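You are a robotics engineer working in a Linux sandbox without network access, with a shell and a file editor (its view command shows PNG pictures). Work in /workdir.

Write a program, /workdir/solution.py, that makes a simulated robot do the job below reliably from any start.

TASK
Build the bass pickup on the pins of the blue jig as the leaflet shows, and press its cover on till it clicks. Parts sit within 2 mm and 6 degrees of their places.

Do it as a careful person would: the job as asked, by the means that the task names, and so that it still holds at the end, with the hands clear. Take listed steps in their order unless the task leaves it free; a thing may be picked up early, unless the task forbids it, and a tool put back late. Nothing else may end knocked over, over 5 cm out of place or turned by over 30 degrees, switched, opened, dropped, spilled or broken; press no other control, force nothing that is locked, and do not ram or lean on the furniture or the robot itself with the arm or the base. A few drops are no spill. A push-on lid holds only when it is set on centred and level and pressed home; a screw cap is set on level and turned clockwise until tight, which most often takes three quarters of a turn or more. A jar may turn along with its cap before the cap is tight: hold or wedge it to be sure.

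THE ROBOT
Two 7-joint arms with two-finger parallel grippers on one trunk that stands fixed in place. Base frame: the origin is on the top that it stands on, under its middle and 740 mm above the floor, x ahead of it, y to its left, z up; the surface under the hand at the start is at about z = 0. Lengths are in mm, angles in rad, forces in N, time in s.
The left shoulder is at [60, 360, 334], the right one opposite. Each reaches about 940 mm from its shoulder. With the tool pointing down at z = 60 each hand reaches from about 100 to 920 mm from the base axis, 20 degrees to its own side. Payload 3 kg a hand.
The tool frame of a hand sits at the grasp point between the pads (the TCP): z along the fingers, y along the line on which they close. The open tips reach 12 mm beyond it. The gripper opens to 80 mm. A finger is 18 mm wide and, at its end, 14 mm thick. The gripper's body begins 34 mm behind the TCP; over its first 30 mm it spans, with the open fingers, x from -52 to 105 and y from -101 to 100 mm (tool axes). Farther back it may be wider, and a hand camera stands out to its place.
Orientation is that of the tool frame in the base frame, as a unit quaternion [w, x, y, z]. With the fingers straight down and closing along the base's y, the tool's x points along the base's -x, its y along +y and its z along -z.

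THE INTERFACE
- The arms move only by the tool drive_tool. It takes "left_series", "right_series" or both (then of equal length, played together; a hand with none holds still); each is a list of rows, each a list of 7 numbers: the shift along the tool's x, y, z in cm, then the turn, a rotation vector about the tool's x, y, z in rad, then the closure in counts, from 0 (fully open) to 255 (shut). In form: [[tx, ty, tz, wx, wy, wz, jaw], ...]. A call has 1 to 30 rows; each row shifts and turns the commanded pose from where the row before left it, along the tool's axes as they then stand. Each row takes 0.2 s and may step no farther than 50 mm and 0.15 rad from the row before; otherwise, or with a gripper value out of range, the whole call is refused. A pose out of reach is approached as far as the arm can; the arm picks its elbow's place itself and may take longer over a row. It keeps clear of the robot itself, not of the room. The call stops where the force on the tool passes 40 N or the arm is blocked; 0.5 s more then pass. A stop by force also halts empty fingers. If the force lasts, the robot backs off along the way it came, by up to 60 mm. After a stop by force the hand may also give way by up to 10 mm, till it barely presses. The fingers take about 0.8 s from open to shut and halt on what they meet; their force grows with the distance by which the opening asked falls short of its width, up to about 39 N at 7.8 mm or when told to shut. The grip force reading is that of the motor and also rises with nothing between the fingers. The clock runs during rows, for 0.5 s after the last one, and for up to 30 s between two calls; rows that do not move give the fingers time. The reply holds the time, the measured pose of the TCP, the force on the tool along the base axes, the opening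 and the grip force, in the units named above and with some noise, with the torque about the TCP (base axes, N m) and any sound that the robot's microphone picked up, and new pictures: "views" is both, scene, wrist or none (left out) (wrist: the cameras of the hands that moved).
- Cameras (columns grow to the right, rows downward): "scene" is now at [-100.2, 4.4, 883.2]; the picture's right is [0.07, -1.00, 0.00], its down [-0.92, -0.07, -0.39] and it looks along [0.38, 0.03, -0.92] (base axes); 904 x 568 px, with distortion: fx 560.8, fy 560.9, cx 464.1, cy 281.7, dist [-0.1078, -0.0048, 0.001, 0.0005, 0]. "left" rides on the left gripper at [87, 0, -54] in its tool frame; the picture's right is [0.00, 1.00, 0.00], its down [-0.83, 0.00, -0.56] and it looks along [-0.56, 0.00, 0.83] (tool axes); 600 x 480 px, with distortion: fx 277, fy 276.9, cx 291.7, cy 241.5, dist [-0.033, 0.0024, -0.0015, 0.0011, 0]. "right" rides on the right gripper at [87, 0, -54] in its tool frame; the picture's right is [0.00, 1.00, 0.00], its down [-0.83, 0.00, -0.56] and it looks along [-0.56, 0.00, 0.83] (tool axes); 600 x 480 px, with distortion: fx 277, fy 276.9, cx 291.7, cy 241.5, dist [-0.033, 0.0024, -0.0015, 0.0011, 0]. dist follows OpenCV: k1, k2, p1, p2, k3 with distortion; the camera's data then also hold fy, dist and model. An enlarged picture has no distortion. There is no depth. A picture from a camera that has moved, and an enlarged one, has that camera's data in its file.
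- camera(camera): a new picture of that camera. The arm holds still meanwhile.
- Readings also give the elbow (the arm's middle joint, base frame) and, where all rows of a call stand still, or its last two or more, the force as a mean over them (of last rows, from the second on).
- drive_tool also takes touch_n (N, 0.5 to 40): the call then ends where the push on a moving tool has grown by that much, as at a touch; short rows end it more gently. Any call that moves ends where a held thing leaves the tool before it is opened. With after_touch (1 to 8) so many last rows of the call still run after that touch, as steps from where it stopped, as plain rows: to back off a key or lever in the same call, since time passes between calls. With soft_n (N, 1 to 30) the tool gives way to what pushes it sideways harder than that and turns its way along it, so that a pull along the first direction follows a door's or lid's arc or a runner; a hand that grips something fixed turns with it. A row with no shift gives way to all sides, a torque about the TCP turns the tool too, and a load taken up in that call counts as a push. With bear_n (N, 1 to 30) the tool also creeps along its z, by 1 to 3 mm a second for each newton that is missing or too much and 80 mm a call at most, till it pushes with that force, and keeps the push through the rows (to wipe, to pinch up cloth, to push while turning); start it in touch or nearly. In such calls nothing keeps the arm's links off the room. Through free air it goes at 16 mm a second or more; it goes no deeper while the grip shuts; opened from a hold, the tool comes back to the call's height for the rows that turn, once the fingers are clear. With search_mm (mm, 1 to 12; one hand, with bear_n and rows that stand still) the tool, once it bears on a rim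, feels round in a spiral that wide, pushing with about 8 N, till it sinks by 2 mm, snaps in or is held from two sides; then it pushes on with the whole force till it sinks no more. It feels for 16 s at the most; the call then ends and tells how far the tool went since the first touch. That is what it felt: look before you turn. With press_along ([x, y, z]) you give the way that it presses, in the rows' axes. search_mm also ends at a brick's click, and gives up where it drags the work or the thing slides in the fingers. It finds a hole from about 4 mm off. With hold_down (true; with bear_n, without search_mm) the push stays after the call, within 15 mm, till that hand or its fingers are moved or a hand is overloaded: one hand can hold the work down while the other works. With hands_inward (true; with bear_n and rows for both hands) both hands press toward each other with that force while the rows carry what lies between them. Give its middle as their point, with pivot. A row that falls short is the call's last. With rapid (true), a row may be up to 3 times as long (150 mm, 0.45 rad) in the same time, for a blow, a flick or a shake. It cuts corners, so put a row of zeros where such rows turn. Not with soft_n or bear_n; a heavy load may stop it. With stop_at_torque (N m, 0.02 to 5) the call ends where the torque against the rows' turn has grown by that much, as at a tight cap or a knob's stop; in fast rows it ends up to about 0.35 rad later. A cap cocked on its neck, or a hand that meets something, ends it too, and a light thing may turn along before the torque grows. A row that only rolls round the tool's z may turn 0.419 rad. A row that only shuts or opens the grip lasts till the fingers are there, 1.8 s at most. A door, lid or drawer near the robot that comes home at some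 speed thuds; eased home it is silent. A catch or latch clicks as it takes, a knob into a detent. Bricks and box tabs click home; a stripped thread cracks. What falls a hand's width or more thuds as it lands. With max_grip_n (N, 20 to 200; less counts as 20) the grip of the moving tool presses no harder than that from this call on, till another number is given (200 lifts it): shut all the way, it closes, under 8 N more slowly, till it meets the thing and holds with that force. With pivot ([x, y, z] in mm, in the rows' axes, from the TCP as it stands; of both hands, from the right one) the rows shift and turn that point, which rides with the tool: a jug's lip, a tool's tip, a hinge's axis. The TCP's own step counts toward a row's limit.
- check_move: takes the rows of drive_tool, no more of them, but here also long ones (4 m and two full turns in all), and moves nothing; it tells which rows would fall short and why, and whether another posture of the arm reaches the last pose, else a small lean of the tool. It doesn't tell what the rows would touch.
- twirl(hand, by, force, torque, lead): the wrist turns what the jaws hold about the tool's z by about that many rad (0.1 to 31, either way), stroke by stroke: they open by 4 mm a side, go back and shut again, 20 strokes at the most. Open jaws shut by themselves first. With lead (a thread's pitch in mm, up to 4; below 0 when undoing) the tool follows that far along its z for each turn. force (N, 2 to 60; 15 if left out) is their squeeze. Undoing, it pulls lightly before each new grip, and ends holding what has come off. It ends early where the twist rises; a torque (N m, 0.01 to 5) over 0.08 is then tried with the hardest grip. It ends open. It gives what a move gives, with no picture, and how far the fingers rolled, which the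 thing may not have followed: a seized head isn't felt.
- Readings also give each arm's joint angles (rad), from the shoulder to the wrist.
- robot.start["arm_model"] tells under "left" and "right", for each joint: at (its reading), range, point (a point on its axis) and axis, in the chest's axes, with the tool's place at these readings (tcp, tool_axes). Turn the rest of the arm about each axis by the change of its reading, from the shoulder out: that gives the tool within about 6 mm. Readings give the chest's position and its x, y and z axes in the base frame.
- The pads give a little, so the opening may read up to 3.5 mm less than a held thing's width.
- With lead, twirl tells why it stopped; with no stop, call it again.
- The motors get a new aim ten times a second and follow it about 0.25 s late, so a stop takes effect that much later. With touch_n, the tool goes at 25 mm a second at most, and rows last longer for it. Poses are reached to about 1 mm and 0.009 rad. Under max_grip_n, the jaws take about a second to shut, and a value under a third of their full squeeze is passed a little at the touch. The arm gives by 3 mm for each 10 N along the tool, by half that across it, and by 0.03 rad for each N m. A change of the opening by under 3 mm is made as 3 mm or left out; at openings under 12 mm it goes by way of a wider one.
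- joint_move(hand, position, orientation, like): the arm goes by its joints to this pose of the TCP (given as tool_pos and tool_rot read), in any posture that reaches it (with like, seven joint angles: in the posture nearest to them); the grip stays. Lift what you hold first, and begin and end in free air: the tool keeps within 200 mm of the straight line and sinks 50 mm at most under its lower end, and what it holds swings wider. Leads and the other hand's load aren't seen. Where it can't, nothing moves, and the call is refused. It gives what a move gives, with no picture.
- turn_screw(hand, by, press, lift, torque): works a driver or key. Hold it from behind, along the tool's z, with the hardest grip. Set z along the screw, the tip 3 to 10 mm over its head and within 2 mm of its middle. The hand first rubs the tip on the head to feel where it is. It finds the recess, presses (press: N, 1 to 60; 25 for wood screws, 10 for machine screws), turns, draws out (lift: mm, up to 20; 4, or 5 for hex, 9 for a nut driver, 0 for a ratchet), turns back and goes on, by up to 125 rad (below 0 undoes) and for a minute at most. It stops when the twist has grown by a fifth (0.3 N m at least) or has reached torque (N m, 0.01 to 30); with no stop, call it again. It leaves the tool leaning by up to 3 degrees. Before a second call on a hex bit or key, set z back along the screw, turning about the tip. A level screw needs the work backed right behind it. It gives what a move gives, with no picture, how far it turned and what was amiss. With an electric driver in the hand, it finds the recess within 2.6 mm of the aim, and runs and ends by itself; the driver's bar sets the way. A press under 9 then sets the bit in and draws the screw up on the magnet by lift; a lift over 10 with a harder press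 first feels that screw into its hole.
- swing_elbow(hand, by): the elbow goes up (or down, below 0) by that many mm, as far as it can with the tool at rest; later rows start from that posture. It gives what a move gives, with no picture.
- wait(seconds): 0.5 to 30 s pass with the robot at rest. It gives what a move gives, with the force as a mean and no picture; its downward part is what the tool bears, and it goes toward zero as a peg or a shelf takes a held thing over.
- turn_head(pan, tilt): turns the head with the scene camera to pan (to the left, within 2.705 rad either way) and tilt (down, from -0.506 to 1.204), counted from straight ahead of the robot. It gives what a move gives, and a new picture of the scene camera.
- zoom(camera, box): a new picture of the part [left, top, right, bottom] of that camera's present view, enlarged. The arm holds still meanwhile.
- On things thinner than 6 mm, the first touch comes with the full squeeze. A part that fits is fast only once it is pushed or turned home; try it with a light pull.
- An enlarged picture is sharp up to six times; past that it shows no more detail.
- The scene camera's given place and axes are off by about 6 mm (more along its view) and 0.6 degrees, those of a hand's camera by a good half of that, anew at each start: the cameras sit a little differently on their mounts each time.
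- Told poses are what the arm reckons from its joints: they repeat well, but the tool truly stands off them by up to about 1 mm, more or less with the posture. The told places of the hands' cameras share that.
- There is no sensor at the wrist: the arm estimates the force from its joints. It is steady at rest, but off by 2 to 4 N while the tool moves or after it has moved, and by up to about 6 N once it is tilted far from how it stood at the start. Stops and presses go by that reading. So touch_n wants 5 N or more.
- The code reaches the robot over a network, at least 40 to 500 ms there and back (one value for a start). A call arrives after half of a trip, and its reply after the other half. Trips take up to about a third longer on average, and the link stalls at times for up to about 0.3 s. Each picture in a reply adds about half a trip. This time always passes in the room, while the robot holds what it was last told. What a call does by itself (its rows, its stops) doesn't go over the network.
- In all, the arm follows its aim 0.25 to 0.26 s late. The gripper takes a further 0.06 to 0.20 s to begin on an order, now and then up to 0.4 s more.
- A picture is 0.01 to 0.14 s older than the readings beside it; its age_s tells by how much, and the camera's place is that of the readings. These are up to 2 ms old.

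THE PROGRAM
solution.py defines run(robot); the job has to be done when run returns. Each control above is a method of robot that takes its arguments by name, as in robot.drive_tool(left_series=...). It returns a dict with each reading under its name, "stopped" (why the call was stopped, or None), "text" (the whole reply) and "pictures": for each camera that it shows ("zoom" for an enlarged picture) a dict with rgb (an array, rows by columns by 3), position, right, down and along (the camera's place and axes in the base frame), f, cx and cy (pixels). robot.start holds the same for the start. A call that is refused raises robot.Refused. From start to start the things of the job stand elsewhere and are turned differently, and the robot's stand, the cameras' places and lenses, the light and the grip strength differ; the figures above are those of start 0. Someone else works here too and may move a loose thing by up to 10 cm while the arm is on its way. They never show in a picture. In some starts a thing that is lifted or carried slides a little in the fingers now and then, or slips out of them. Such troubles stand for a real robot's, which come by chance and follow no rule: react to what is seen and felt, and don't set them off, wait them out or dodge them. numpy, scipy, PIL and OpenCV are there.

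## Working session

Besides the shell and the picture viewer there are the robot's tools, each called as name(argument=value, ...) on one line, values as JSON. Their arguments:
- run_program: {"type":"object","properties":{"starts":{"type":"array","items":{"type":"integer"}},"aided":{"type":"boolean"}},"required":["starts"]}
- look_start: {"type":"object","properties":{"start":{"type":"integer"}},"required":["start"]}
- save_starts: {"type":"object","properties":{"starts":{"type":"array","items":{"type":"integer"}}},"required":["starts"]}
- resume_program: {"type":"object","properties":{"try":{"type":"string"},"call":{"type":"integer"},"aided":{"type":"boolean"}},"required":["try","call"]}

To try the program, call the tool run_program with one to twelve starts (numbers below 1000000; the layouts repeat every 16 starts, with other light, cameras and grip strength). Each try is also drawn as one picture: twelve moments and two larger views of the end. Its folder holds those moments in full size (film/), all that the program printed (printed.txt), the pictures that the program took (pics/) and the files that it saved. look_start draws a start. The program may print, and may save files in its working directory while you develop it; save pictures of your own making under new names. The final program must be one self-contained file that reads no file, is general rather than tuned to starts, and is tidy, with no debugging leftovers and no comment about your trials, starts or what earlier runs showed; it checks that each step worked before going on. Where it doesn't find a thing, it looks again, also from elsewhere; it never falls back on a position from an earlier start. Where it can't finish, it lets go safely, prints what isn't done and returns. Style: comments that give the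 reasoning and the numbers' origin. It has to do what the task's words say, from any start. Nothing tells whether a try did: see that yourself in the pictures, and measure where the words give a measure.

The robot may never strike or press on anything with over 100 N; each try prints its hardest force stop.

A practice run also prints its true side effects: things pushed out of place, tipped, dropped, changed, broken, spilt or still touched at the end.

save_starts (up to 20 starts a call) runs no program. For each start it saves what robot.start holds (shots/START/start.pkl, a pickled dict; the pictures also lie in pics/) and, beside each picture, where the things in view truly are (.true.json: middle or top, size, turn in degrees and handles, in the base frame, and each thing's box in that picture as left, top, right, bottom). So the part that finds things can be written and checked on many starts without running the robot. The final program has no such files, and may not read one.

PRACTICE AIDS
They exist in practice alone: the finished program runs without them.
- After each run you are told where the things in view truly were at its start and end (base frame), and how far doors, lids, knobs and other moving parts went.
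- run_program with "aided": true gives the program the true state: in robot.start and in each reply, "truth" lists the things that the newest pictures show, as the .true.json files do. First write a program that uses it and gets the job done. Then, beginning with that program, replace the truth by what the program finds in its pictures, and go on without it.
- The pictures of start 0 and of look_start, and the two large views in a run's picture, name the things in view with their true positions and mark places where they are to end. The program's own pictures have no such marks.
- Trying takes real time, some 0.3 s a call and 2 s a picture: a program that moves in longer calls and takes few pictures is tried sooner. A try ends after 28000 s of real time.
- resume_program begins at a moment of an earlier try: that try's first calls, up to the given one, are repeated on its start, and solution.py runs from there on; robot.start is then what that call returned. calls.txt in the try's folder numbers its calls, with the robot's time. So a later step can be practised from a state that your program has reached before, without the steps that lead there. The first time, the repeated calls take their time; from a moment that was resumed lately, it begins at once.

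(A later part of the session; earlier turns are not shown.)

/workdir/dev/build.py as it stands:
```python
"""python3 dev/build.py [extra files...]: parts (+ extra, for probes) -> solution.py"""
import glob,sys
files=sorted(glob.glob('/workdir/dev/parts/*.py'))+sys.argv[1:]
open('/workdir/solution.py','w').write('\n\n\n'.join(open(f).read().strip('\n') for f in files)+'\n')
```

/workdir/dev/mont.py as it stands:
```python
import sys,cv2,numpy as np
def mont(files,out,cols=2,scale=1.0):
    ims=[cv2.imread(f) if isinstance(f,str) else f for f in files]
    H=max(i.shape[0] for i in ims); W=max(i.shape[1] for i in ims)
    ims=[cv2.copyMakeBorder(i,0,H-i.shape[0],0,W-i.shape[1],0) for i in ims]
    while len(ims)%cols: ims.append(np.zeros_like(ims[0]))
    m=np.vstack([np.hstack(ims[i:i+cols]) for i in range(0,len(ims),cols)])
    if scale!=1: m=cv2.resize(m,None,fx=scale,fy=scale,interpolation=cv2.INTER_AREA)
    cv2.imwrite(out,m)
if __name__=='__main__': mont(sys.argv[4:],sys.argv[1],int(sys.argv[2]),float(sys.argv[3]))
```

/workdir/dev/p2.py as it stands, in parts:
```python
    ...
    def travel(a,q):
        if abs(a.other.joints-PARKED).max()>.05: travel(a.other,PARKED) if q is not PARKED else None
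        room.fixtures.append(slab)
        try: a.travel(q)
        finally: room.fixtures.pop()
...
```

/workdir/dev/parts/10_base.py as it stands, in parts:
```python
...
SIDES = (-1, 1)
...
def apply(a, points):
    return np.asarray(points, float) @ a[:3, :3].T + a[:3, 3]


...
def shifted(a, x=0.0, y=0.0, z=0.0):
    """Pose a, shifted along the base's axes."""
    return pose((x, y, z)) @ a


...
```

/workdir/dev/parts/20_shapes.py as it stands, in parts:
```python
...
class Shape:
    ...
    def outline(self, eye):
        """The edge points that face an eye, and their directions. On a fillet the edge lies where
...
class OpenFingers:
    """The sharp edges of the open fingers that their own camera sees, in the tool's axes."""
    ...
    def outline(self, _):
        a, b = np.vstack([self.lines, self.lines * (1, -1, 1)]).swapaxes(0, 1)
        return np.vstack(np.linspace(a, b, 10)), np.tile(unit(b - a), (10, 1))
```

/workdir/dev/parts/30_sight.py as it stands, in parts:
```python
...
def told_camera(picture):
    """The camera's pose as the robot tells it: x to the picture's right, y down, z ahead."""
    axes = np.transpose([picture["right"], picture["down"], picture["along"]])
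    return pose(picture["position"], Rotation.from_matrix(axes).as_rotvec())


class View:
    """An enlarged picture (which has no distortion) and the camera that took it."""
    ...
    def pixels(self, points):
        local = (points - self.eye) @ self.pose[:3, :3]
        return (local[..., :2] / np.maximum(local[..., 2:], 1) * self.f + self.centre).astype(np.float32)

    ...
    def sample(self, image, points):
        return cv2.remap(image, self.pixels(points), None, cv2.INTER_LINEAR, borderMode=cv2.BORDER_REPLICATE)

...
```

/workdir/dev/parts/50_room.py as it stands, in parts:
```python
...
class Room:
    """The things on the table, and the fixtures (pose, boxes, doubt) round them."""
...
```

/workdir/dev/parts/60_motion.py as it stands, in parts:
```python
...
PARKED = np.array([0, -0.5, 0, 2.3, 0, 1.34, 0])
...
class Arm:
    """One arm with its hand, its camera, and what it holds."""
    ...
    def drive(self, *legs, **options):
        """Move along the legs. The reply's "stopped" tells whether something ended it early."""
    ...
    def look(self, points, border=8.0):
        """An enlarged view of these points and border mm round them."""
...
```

run_program(starts=[0], aided=true)

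```text
start 0: the program ran to its end; ended at 274 s after 203 calls; force stops 0; side effects: bp pole4 on the floor; picture: runs/011_start0/film.png
truly, at the start (base frame, mm): brass baseplate middle [264.0, 72.0, 7.0], turned 60.0 degrees; ceramic bar magnet middle [493.0, -178.0, 4.0], turned -86.0 degrees; maple spacer middle [318.0, -162.0, 4.0], turned -101.0 degrees; wound coil middle [197.0, -49.0, 7.0], turned 169.0 degrees; maple spacer middle [438.0, -168.0, 4.0], turned -89.0 degrees; wound coil middle [317.0, 224.0, 7.0], turned -108.0 degrees; steel pole piece middle [236.0, -90.0, 12.0], turned 108.0 degrees; steel pole piece middle [416.0, -55.0, 12.0], turned 31.0 degrees; steel pole piece middle [78.0, -246.0, 12.0], turned -119.0 degrees; steel pole piece middle [432.0, -101.0, 12.0], turned -77.0 degrees; steel pole piece middle [103.0, -172.0, 12.0], turned 13.0 degrees; steel pole piece middle [354.0, -158.0, 12.0], turned -111.0 degrees; steel pole piece middle [294.0, -34.0, 12.0], turned 142.0 degrees; steel pole piece middle [427.0, -274.0, 12.0], turned -46.0 degrees; cream pickup cover middle [430.0, 185.0, 12.0], turned -66.0 degrees; bass pickup leaflet middle [623.0, -24.0, 133.0], turned -88.0 degrees
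truly, at the end (base frame, mm): brass baseplate middle [341.0, -8.0, 27.0], turned 90.0 degrees; ceramic bar magnet middle [493.0, -178.0, 4.0], turned -86.0 degrees; maple spacer middle [318.0, -162.0, 4.0], turned -101.0 degrees; wound coil middle [328.0, -8.0, 37.0], turned 90.0 degrees; maple spacer middle [362.0, -7.0, 26.0], turned -90.0 degrees; wound coil middle [350.0, -8.0, 33.0], turned -90.0 degrees; steel pole piece middle [246.0, -88.0, 5.0], turned 45.0 degrees; steel pole piece middle [348.0, 20.0, 37.0], turned 77.0 degrees; steel pole piece middle [78.0, -246.0, 12.0], turned -119.0 degrees; steel pole piece middle [349.0, 2.0, 38.0], turned -15.0 degrees; steel pole piece middle [351.0, -45.0, 46.0], turned -84.0 degrees; steel pole piece middle [294.0, -34.0, 12.0], turned 142.0 degrees; cream pickup cover middle [342.0, -11.0, 45.0], turned -91.0 degrees; ukulele neck leaflet middle [627.0, 448.0, 133.0], turned -90.0 degrees
]
 seated [-1.27  0.3   1.31  0.16  0.27 -0.  ] sup 0.25 ref [-0.16 -0.07  0.67 -0.01 -0.06 -0.11] 0.31
NO GRASP pole
NO GRASP pole
== cover [430. 185.] right cost 0.63 [ 0.97  0.8   0.    1.74  0.    0.61 -1.02] [ 0.84  0.32  0.04  2.56 -0.    0.25 -0.69] t 238.4
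 seen [427.31 190.99  -0.07  -0.01   0.02 -68.95] sup 0.06
[{'name': 'cream pickup cover', 'centre': [421.0, 257.0, 12.0], 'size': [97.0, 57.0, 24.0], 'yaw': -62.0, 'tilt': 0, 'foot_top_z': [0.0, 24.0]}]
== cover [421. 257.] right cost 0.66 [ 1.04  0.95 -0.    1.44  0.    0.75 -1.02] [ 0.84  0.32  0.04  2.56 -0.    0.25 -0.69] t 243.7
 seen [421.04 257.3    0.08  -0.06  -0.06 -61.75] sup 0.84
 at grasp [-0.51  0.11 -0.12 -0.04  0.16  0.25] [0.6 0.4 0.9] None
 grip 56.6 39.4 [0.1 1.3 2.1] [-0.56  0.2  -0.02 -0.04  0.16  0.1 ]
 lifted 56.6 None
 in hand moved [ 0.17 -0.1   0.14 -0.16 -0.05 -0.17] sup 0.87 hold [  0.68  -0.11  19.87 179.88  -0.11   0.08]
 target moved [ 2.57 -0.74 -0.63 -0.01 -0.02 -0.98] sup 0.39 [341.39 -12.08  20.07   0.37  -0.65  89.31]
 release height 0.0
  h 28 [-0.7  -0.04 27.84 -0.24 -0.06  0.21] [ 1.2 -0.5  0.8] [ 0.07  0.16 -0.03] None []
  h 24 [-0.62 -0.21 24.14 -0.24  0.1   0.21] [0.  2.3 2. ] [-0.15 -0.11 -0.09] None []
  h 3.8 [-0.6  -0.25 11.84 -0.    0.19  0.13] [-0.6  1.3  2.5] [-0.08  0.21  0.07] stopped in row 11 (right hand): the force on the tool changed by as much as was asked; the commanded pose now lies on the row's line, as far along as the tool got []
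time: 266.2
left_tool_pos: [462.6, 358.8, 436.9]
left_tool_rot: [-0.001, 0.001, 1.0, 0.001]
left_force: [0.9, 0.9, 1.1]
left_mean force: [0.89, 0.91, 1.17]
left_ft_torque: [0.0, -0.02, -0.09]
left_gripper_width: 80.2
left_finger_force: 0.0
left_joint angles: [0.005, -0.496, 0.0, 2.297, -0.003, 1.342, 0.002]
left_elbow: [-18.1, 360.0, 650.9]
right_tool_pos: [341.6, -11.0, 53.1]
right_tool_rot: [0.007, -0.704, 0.71, 0.012]
right_force: [-6.8, -4.3, 24.8]
right_mean force: [-6.2, -3.7, 22.11]
right_ft_torque: [0.11, 0.51, -0.08]
right_gripper_width: 56.6
right_finger_force: 38.6
right_joint angles: [0.799, 0.321, 0.08, 2.559, -0.012, 0.246, -0.675]
right_elbow: [179.0, -228.1, 608.2]
right joints allow a turn about the tool's z of: [3.491, -3.84]
chest position: [-0.1, -0.1, 334.0]
chest axes: [[1.0, 0.0, 0.0003], [0.0, 1.0, 0.0], [-0.0003, 0.0, 1.0]]
head pan, tilt: [0.075, 1.175]
 opened 62.7 [-0.3  0.   1.1]
 seated [-2.92  0.12 -1.74  1.56 -1.77  1.09] sup 0.20 ref [-1.04  0.35  0.34 -0.    0.02  0.16] 0.46
```

```bash
cd /workdir; cut -c1-260 runs/011_start0/printed.txt | sed 's/stopped in row.*got/TOUCH/' | head -140; ls runs/011_start0
```

```text
cal left [np.float64(0.33), np.float64(0.86), np.float64(0.88), np.float64(0.88), np.float64(0.28)] [-1.05 -2.48 -0.7 ] [ 0.28  0.45 -0.12]
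cal right [np.float64(0.24), np.float64(0.3), np.float64(0.49), np.float64(0.86), np.float64(0.86)] [-0.27 -2.67 -3.3 ] [ 0.57  0.28 -0.17]
== baseplate [264.  72.] right cost 0.97 [1.14 0.43 0.   2.55 0.   0.17 0.09] [ 0.84  0.31  0.    2.63  0.    0.2  -0.73] t 6.7
 seen [264.37  72.58  -0.38   0.08   0.01  59.89] sup 0.98
 at grasp [-0.26 -0.07  0.72 -0.04 -0.16 -0.21] [-0.4  1.6  0.6] None
 grip 52.1 39.2 [1.3 0.5 0.8] [-0.35 -0.02  0.32 -0.04 -0.16 -0.21]
 lifted 52.1 None
 in hand moved [-0.12 -0.1   0.49  0.35  0.14  0.03] sup 0.95 hold [ -37.49   -0.23   15.3  -179.7    -0.29 -179.82]
 target moved [-1.12 -1.32  0.3   0.06 -0.36  0.02] sup 0.88 [339.68  -5.88   0.3    0.06  -0.36 -89.98]
 release height 2.25
  h 10 [-0.08  0.17  9.76 -0.04 -0.15  0.2 ] [0.4 1.4 1.9] [-0.25  0.26 -0.02] None []
  h 6 [-0.08  0.02  9.26 -0.04 -0.15  0.12] [0.3 1.1 2.5] [-0.17  0.28  0.05] TOUCH []
 opened 63.1 [0.2 0.7 2.3]
 seated [-0.73 -0.32  0.34  0.11 -0.04  0.14] sup 0.93 ref [ 0.57  0.19 -0.03 -0.16  0.36  0.14] 0.77
== spacer [ 438. -168.] right cost 0.63 [ 0.47  0.41  0.    2.59  0.    0.14 -1.12] [ 0.88  0.37 -0.01  2.49  0.    0.29 -0.71] t 27.2
 seen [ 437.87 -167.86    0.12    0.01    0.08  -88.55] sup 0.93
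 at grasp [ 0.64 -0.31 -0.18  0.   -0.16 -0.01] [1.  1.7 2.7] None
 grip 5.3 39.6 [0.9 1.6 2.7] [ 0.64 -0.31 -0.18  0.   -0.16 -0.01]
 lifted 5.3 None
 in hand moved [ 0.35  0.55  0.3   0.31 -0.05  0.33] sup 0.86 hold [  -0.25   -0.23   15.48 -179.69    0.22   -0.33]
 target moved [-1.39 -0.38  0.26  0.12 -0.38  0.06] sup 0.92 [340.37  -7.88  20.2    0.18  -0.06  90.21]
 release height 0.5
  h 13.5 [ 0.78 -0.76 12.78  0.   -0.12 -0.05] [-0.4  1.9  0.2] [-0.2   0.07 -0.05] None []
  h 9.5 [-0.11 -0.25  9.68  0.   -0.12 -0.05] [1.1 0.2 0.9] [-0.09  0.17 -0.15] None []
  h 3.8 [-0.11 -0.33  4.18  0.   -0.12 -0.05] [0.7 0.2 2. ] [0.01 0.18 0.05] None []
  h 0.5 [-0.22 -0.1   0.68  0.08 -0.04 -0.05] [1.  0.1 1.6] [-0.03  0.19  0.14] None []
 opened 11.4 [1.  0.  1.6]
 seated [-0.2  -0.11 -0.18  0.18  0.56  0.04] sup 1.00 ref [ 0.45  0.2  -0.32  0.1  -0.02 -0.01] 0.94
NO GRASP spacer
drag (array([[ 0.83,  0.53, -0.35,  2.61,  0.02, -0.27,  0.53],
       [ 0.91,  0.42, -0.44,  2.65, -0.  , -0.19,  0.53]]), np.float64(0.5906599719413927))
 touch [ 490.9 -178.    22.5] [0.9 1.3 2.3] TOUCH
 dragged [ 381.2 -203.    23.1] [0.5 1.1 1.5] None
{'name': 'ceramic bar magnet', 'centre': [493.0, -178.0, 4.0], 'size': [88.0, 13.0, 8.0], 'yaw': -86.0, 'tilt': 0, 'foot_top_z': [0.0, 8.0]}
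NO GRASP magnet
== coil [317. 224.] right cost 0.83 [ 1.16  0.76  0.    1.83 -0.    0.56 -0.1 ] [ 0.87  0.33  0.01  2.52 -0.    0.3  -0.7 ] t 66.3
 seen [ 316.92  223.63   -0.09    0.01   -0.03 -108.02] sup 0.94
 at grasp [-0.47 -0.25 -0.09 -0.07  0.09 -0.04] [1.4 2.2 2.7] None
 grip 22.8 39.2 [1.5 2.2 3.1] [-0.5  -0.34 -0.19 -0.07  0.09 -0.04]
 lifted 22.8 None
 in hand moved [-0.49  0.41  0.02  0.01  0.04  0.14] sup 0.93 hold [  -0.02   -0.09   18.18 -179.92   -0.14   -0.1 ]
 target moved [ 0.27  0.26  0.05  0.06 -0.18 -0.02] sup 0.91 [340.1   -7.61  20.25   0.24  -0.24  90.2 ]
 release height 0.0
  h 5.6 [ 0.05  0.02  5.42 -0.   -0.11  0.07] [0.2 1.9 2.1] [-0.05  0.2   0.02] None []
  h 1.5999999999999996 [ 0.06  0.04  1.72 -0.   -0.11  0.07] [0.5 1.4 0.9] [-0.17  0.06 -0.01] None []
  h 0.0 [ 0.24  0.07  0.13  0.08 -0.02  0.07] [ 0.7 -0.2  0.8] [-0.07  0.11  0.04] None []
 opened 28.9 [ 0.7 -0.3  1.3]
 seated [ 1.28  1.57 -0.66  5.53 -0.97 -0.68] sup 0.50 ref [ 0.1  -0.1  -0.28 -0.03  0.12  0.04] 0.95
== coil [197. -49.] right cost 1.48 [ 1.16  0.29  0.    2.85  0.   -0.   -1.79] [ 0.9   0.29  0.02  2.57 -0.    0.28 -0.66] t 88.2
 seen [196.86 -49.21  -0.1   -0.03  -0.05 168.92] sup 0.97
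 at grasp [ 0.02 -0.11 -0.2   0.11 -0.01 -0.18] [ 0.6 -0.2  0.7] None
 grip 22.4 38.7 [ 1.7 -0.9  1.3] [ 0.02 -0.11 -0.3   0.11 -0.01 -0.18]
 lifted 22.4 None
 in hand moved [ 0.03 -0.45  0.04 -0.38  0.02  0.15] sup 0.96 hold [  -0.04   -0.29   22.26  179.74   -0.03 -179.97]
 target moved [ 0.1   0.07 -0.18  0.06 -0.08  0.21] sup 0.94 [340.03  -7.51  20.07   0.29  -0.33  90.4 ]
 release height 3.5
  h 14 [ 0.04  0.09 14.   -0.23  0.19 -0.11] [1.4 1.3 1.2] [-0.15  0.45  0.11] None []
  h 10 [-0.29  0.07 10.2  -0.24  0.19 -0.27] [0.3 0.1 0.1] [-0.08  0.06  0.16] None []
  h 3.8 [-0.01 -0.05  5.8  -0.24  0.19 -0.27] [ 1.4 -0.6  2.3] [-0.1   0.27 -0.02] TOUCH []
 opened 28.5 [0.2 0.8 2.5]
 seated [-2.52  0.44  3.12 -0.06  2.57  0.5 ] sup 0.51 ref [ 0.21 -0.3  -0.1  -0.21  0.   -0.13] 0.98
== pole [416. -55.] right cost 0.71 [ 0.71  0.43  0.    2.47 -0.    0.25 -0.36] [ 0.97  0.35 -0.06  2.48 -0.22  0.28 -0.44] t 107.6
 seen [415.8  -54.96   0.36   0.02   0.03  31.  ] sup 0.91
 at grasp [ 0.08  0.07  0.06 -0.04 -0.16 -0.08] [1.4 1.1 1.1] None
 grip 8.0 39.4 [1.5 1.1 1.1] [ 0.17  0.02  0.06 -0.04 -0.16 -0.08]
 lifted 8.0 None
 in hand moved [ 0.09 -0.26  0.17 -0.32 -0.3  -0.  ] sup 0.93 hold [  -0.04   -0.31   28.76  179.56    0.18 -149.92]
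 target moved [1.94 0.38 0.51 0.02 0.21 0.67] sup 0.56 [354.28 -10.68  29.69   5.25  -0.46 -89.63]
 release height 7.25
  h 19 [ 0.86 -1.61 19.01 -0.11 -0.28 -0.03] [1.3 1.7 1.4] [-0.17  0.29 -0.06] None []
  h 15 [ 1.31 -1.19 18.62 -0.11 -0.28 -0.03] [0.4 0.  8.8] [-0.24  0.27 -0.14] None []
  h 7.25 [ 2.14 -1.61 18.35 -0.11 -0.28 -0.03] [1.  0.1 2.8] [-0.03  0.26 -0.04] TOUCH []
 opened 12.9 [1.5 0.2 2.5]
 seated [-0.63 -0.43  0.33 -0.41 -1.52 -0.  ] sup 0.38 ref [ 0.71  0.35  2.05 -0.03 -0.15  0.3 ] 0.53
== pole [ 432. -101.] right cost 0.73 [ 0.61  0.4   0.    2.52  0.    0.22 -0.67] [ 0.96  0.32 -0.08  2.53 -0.22  0.24 -0.48] t 127.3
 seen [ 431.59 -100.64    0.4    -0.02    0.    -77.  ] sup 0.93
 at grasp [-0.23 -0.26  0.3  -0.18 -0.14  0.25] [-0.2  0.8  1.7] None
 grip 8.0 38.3 [-0.2  0.8  1.7] [-0.23 -0.26  0.2  -0.18 -0.14  0.25]
 lifted 8.0 None
 in hand moved [ 0.38  0.38  0.15  0.44 -0.29  0.  ] sup 0.94 hold [   0.43   -0.36   28.65 -179.47    0.5   -30.24]
 target moved [ 1.75  0.1   0.55 -0.04  0.06 -0.05] sup 0.60 [354.34 -12.42  30.26   5.21  -0.4  -89.68]
 release height 7.75
  h 19 [ 0.99  1.22 18.89  0.16  0.06  0.03] [-0.3 -0.7  1.8] [-0.07  0.14 -0.05] None []
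  h 15 [ 0.72  1.29 17.49  0.05  0.03  0.04] [-2.6 -1.7  9.4] [-0.32  0.05 -0.08] None []
  h 7.75 [ 0.64  1.63 17.58  0.16  0.06  0.03] [-0.4  1.9  3.6] [-0.19  0.11 -0.09] TOUCH []
 opened 12.9 [0.  2.  1.2]
 seated [ 0.73  0.93  1.41  4.59  1.52 -0.03] sup 0.41 ref [ 0.84  0.46  2.21 -0.03 -0.07  0.11] 0.57
== pole [ 427. -274.] right cost 0.92 [ 0.23  0.3   0.    2.75  0.    0.09 -1.06] [ 0.82  0.29  0.01  2.58 -0.34  0.23 -0.42] t 148.0
 seen [ 426.59 -273.87    0.33   -0.02    0.05  -46.  ] sup 0.96
 at grasp [-0.07 -0.72 -0.77  0.18  0.14 -0.15] [0.1 0.2 2. ] None
 grip 8.0 39.1 [0.8 1.6 1.3] [ 0.49  0.16 -0.57  0.18  0.14 -0.15]
 lifted 8.0 None
 in hand moved [ 0.15  0.13  0.3   0.53 -0.43 -0.  ] sup 0.91 hold [  -0.6    -0.27   29.27 -179.44    0.2   -59.85]
 target moved [ 1.96 -0.14  0.2  -0.05  0.02 -0.13] sup 0.60 [354.19 -14.38  30.47   5.17  -0.37 -89.81]
 release height 7.75
  h 19 [ 1.7   0.85 18.9  -0.06 -0.02  0.11] [0.4 2.  1.3] [-0.28  0.12 -0.07] None []
  h 15 [ 1.56  1.01 17.4   0.02 -0.16  0.03] [-0.3 -0.6  6.1] [-0.22  0.19 -0.22] None []
  h 7.75 [ 1.21  1.83 17.29  0.08  0.06  0.1 ] [-0.4  0.8  2.7] [-0.21  0.39 -0.05] TOUCH []
 opened 14.1 [1.8 1.1 1. ]
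 seated [ 0.54  0.69  0.84  2.73 -0.79 -0.  ] sup 0.36 ref [ 0.67  0.45  1.33 -0.03 -0.06 -0.26] 0.52
== pole [ 354. -158.] right cost 1.32 [ 0.6   0.28  0.    2.81  0.    0.05 -0.6 ] [ 0.81  0.26 -0.01  2.63 -0.33  0.2  -0.45] t 169.3
 seen [ 353.59 -158.49    0.39   -0.03   -0.01 -111.  ] sup 0.92
 at grasp [ 0.05  0.08 -0.71  0.09  0.06 -0.06] [0.1 1.2 0.4] None
 grip 8.0 38.9 [0.  1.2 0.5] [ 0.05  0.08 -0.71  0.09  0.06 -0.06]
 lifted 8.0 None
 in hand moved [0.11 0.12 0.27 0.23 0.09 0.  ] sup 0.92 hold [   0.03   -0.16   29.44 -179.87   -0.16    0.06]
 target moved [ 1.76  0.18  0.07 -0.03  0.08 -0.28] sup 0.61 [354.36 -16.14  30.56   5.15  -0.27 -90.08]
 release height 8.25
  h 19 [ 0.04  2.11 18.67  0.34  0.28 -0.04] [1.2 1.6 1.1] [-0.25  0.37 -0.01] None []
  h 15 [-0.57  2.16 16.96  0.34  0.28 -0.04] [-0.5  0.4  2.5] [-0.05  0.14 -0.11] TOUCH []
 opened 14.1 [1.2 2.4 0.9]
 seated [0.19 0.29 0.39 0.12 1.09 0.  ] sup 0.26 ref [-0.3   0.38  0.23 -0.03 -0.12 -0.09] 0.52
== pole [236. -90.] right cost 2.39 [ 0.99  0.24  0.    2.91  0.   -0.01 -0.89] [ 0.96  0.22 -0.08  2.65  0.    0.3  -0.72] t 188.1
 seen [236.71 -89.82   0.4    0.03   0.01 108.  ] sup 0.96
 at grasp [-0.25  0.36 -0.1   0.13  0.19  0.02] [0.5 0.8 2.1] None
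 grip 8.0 38.6 [0.5 0.8 2.2] [-0.25  0.36 -0.1   0.13  0.19  0.02]
 lifted 8.0 None
 in hand moved [-0.03  0.2   0.04 -0.15 -0.08  0.  ] sup 0.82 hold [  0.18  -0.09  29.06 179.99   0.27 179.98]
 target moved [-2.88  0.   -0.9  -0.    0.28 -0.34] sup 0.44 [327.85 -20.63  33.7    0.31   2.18  90.81]
 release height 3.5
  h 19 [-0.63  0.51 19.07 -0.15 -0.02  0.05] [ 1.3 -1.2  1.1] [0.08 0.19 0.14] None []
  h 15 [-0.47  0.6  17.57 -0.15 -0.02  0.05] [-0.3  0.2  3.4] [-0.03  0.1  -0.02] TOUCH []
 opened 14.1 [0.1 0.2 3. ]
 seated [-0.6  -1.1  -1.83  0.03 -0.51 -0.  ] sup 0.21 ref [ 0.73 -0.13 -0.68  0.01  0.09  0.01] 0.47
== pole [ 103. -172.] right cost 3.87 [ 1.23  0.28 -0.09  2.82 -2.65 -0.05 -0.63] [ 0.99  0.25 -0.09  2.61  0.    0.32 -0.69] t 207.1
 seen [ 103.23 -172.33    0.49   -0.      0.     13.  ] sup 0.74
 at grasp [-0.13 -0.2  -0.61 -0.07  0.09 -0.17] [0.7 1.2 1.9] None
 grip 8.0 39.4 [0.8 1.1 2.1] [-0.23 -0.17 -0.71 -0.07  0.09 -0.17]
 lifted 8.0 None
 in hand moved [ 0.41  0.53  0.21 -0.57 -0.75  0.  ] sup 0.87 hold [  0.84   0.23  29.51 179.38   0.64  60.16]
 target moved [ 3.24 -0.22  0.07 -0.   -0.25 -0.01] sup 0.49 [328.03 -17.39  33.65   0.31   1.93  90.8 ]
 release height 3.75
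  h 19 [ 1.02  0.5  19.16  0.1  -0.24  0.09] [-0.3  1.   1.6] [-0.23  0.1  -0.13] None []
  h 15 [ 0.6  -0.07 17.38 -0.01 -0.27  0.02] [-1.   0.1  7. ] [-0.02  0.12 -0.11] None []
  h 3.8 [ 0.74  0.24 17.27  0.1  -0.24  0.01] [-1.3  1.1  1. ] [-0.13  0.03  0.08] TOUCH []
 opened 14.1 [-0.4  0.9 -1.1]
 seated [-1.27  0.3   1.31  0.16  0.27 -0.  ] sup 0.25 ref [-0.16 -0.07  0.67 -0.01 -0.06 -0.11] 0.31
NO GRASP pole
NO GRASP pole
== cover [430. 185.] right cost 0.63 [ 0.97  0.8   0.    1.74  0.    0.61 -1.02] [ 0.84  0.32  0.04  2.56 -0.    0.25 -0.69] t 238.4
calls.txt
film
film.png
log.pkl
pics
printed.txt
solution.py
v000.jpg
v001.jpg
v002.jpg
v003.jpg
v004.jpg
v005.jpg
v006.jpg
v007.jpg
v008.jpg
v009.jpg
v010.jpg
v011.jpg
v012.jpg
v013.jpg
v014.jpg
v015.jpg
v016.jpg
v017.jpg
v018.jpg
v019.jpg
v020.jpg
v021.jpg
v022.jpg
v023.jpg
v024.jpg
v025.jpg
v026.jpg
v027.jpg
v028.jpg
v029.jpg
v030.jpg
v031.jpg
v032.jpg
v033.jpg
```

```bash
cd /workdir && python3 dev/mont.py pics/a.png 3 1 runs/011_start0/v00{0,1,2,3,4,5,7,8,9}.jpg
```

```text
(no output)
```

View /workdir/pics/a.png

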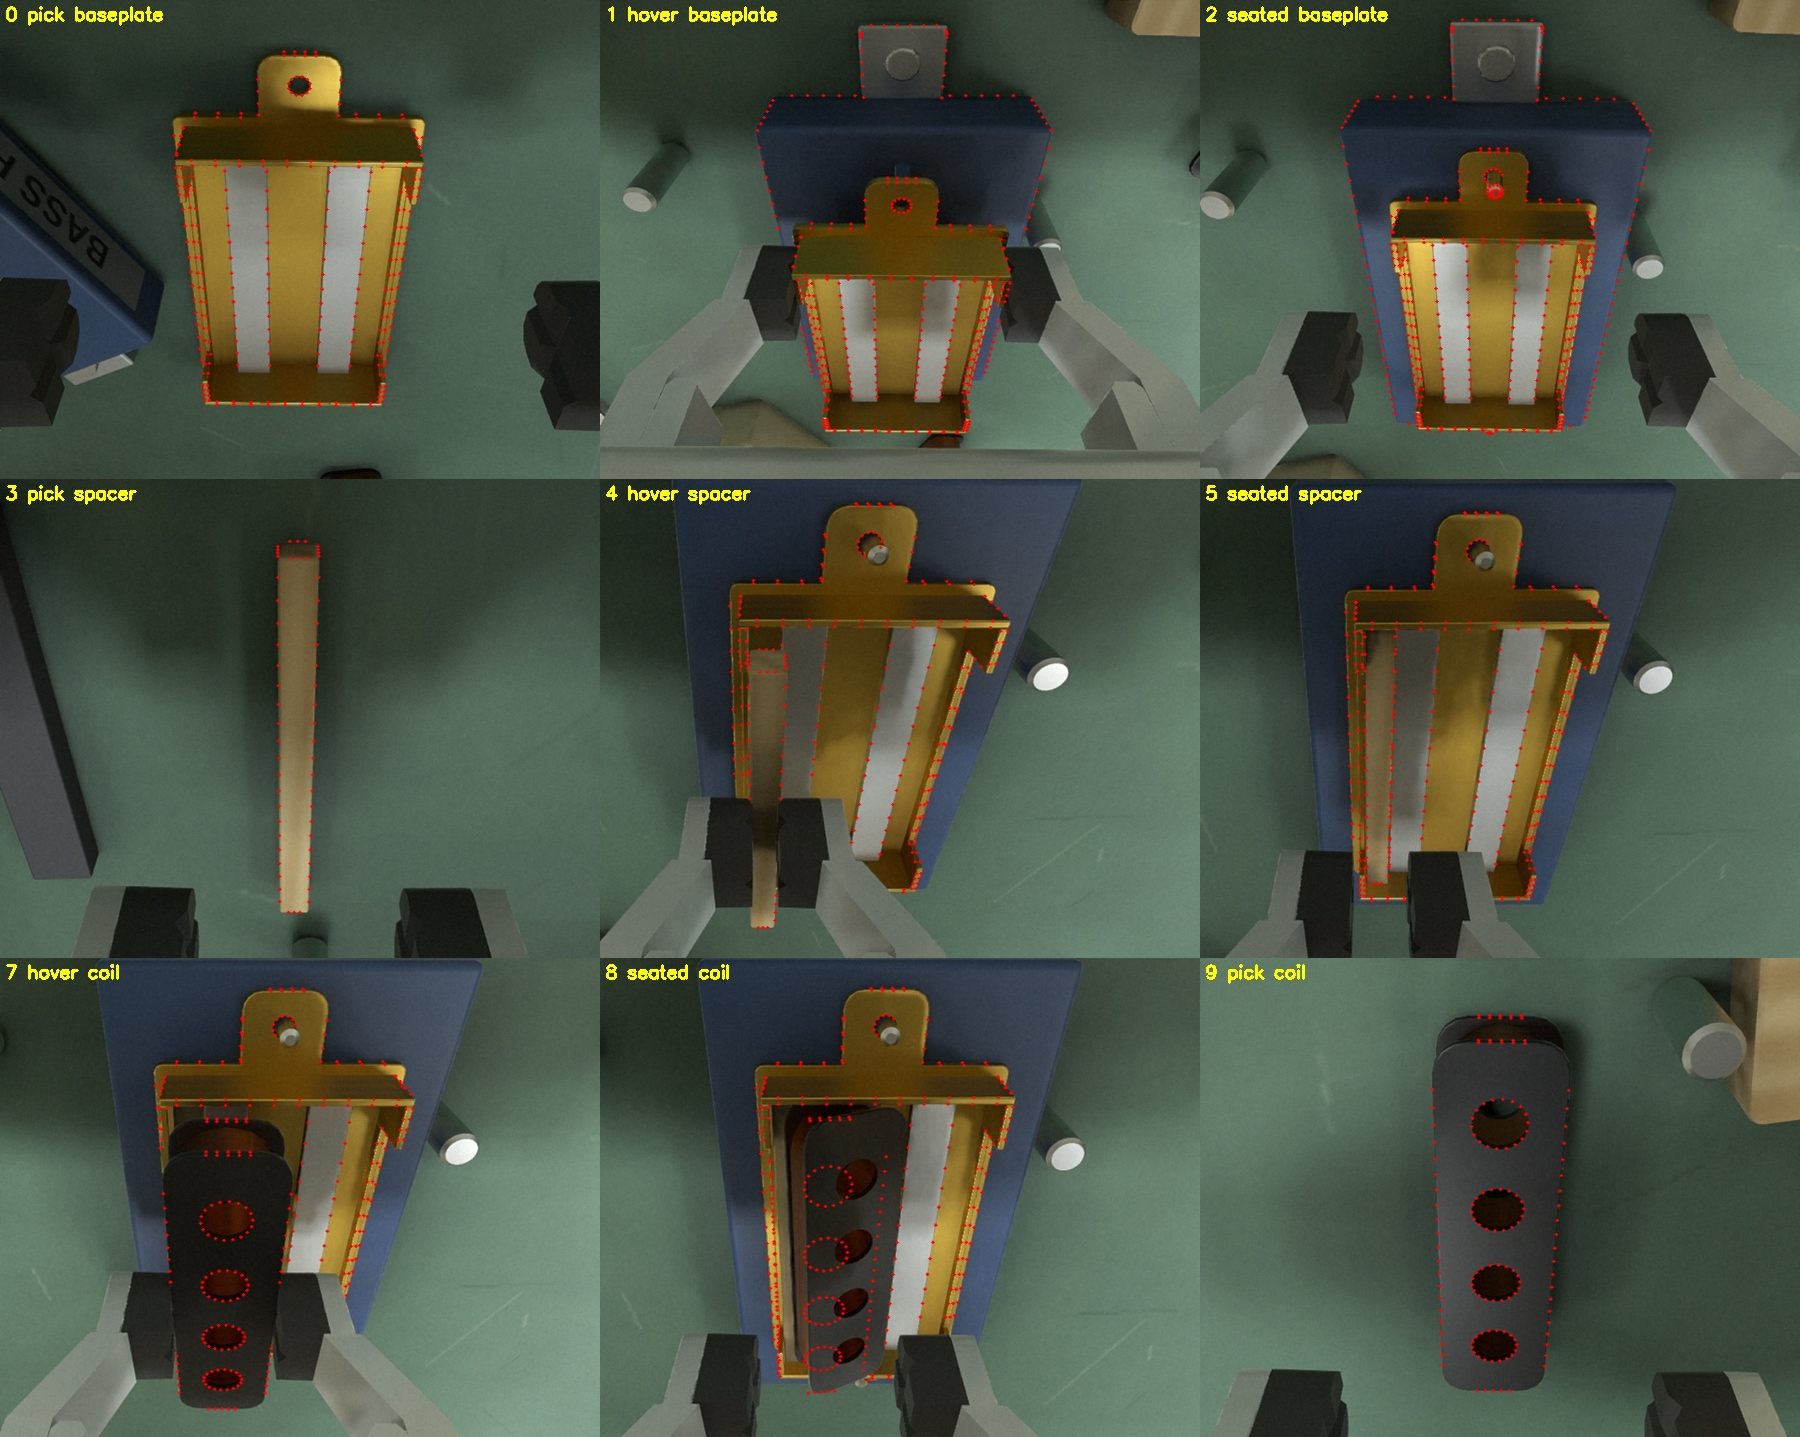

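```bash
cd /workdir && cat > dev/p3.py <<'EOF'
import pickle
def scene(robot,points=None):
    lens=robot.start['pictures']['scene']; size=np.array(lens['rgb'].shape[1::-1])
    if points is None: box=[0,0,*size.tolist()]
    else:
        uv=View(lens,told_camera(lens)).pixels(points).astype(float); c=np.array([lens['cx'],lens['cy']])
        uv=c+(uv-c)*(1+lens['dist'][0]*np.minimum((((uv-c)/lens['f'])**2).sum(1,keepdims=True),1.5))
        lo,hi=np.clip(uv.min(0),0,size-60),np.clip(uv.max(0),60,size); box=[*lo.tolist(),*hi.tolist()]
    return robot.zoom(camera='scene',box=box)['pictures']['zoom']
def run(robot):
    room=Room(); rd=dict(robot.start); out={}
    arms={s:Arm(robot,s,room,rd) for s in('left','right')}
    arms['left'].other,arms['right'].other=arms['right'],arms['left']
    room.fixtures.append((np.eye(4),np.array([[(450,-900,0),(900,900,270.)]]),0))
    for a in (arms['right'],arms['left']):
        a.drive((shifted(a.aim,z=60),40)); a.travel(PARKED)
    a=arms['right']; pts=OpenFingers().outline(0)[0]
    out['fingers']=[(lambda v:dict(rgb=v.rgb,f=v.f,cx=v.centre[0],cy=v.centre[1]))(a.look(apply(a.tool,pts[pts[:,1]*s>0]),9)) for s in SIDES]
    full=scene(robot); v=View(full,told_camera(full))
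    X,Y=np.meshgrid(np.arange(150,480,3.),np.arange(-800,400,3.),indexing='ij')
    m=v.sample(v.rgb,np.dstack([X,Y,0*X+19])).astype(float)
    blue=cv2.blur(((m[...,2]>1.25*m[...,1])&(m[...,2]>1.5*m[...,0])).astype(np.float32),(25,25))
    i=np.unravel_index(blue.argmax(),blue.shape); jy=Y[i]; print('jig',X[i],jy,blue.max())
    out['full']=full; out['tiles']=[]
    for x0,x1 in((-10,320),(280,610)):
        for y0,y1 in((-540,-30),(-110,400)):
            out['tiles'].append(scene(robot,np.array([(x,jy+y,0) for x in(x0,x1) for y in(y0,y1)])))
    out['rd']={k:v for k,v in rd.items() if k!='pictures'}
    pickle.dump(out,open('log.pkl','wb'))
EOF
python3 dev/build.py dev/p3.py && python3 -c "import solution"
```

```text
(no output)
```

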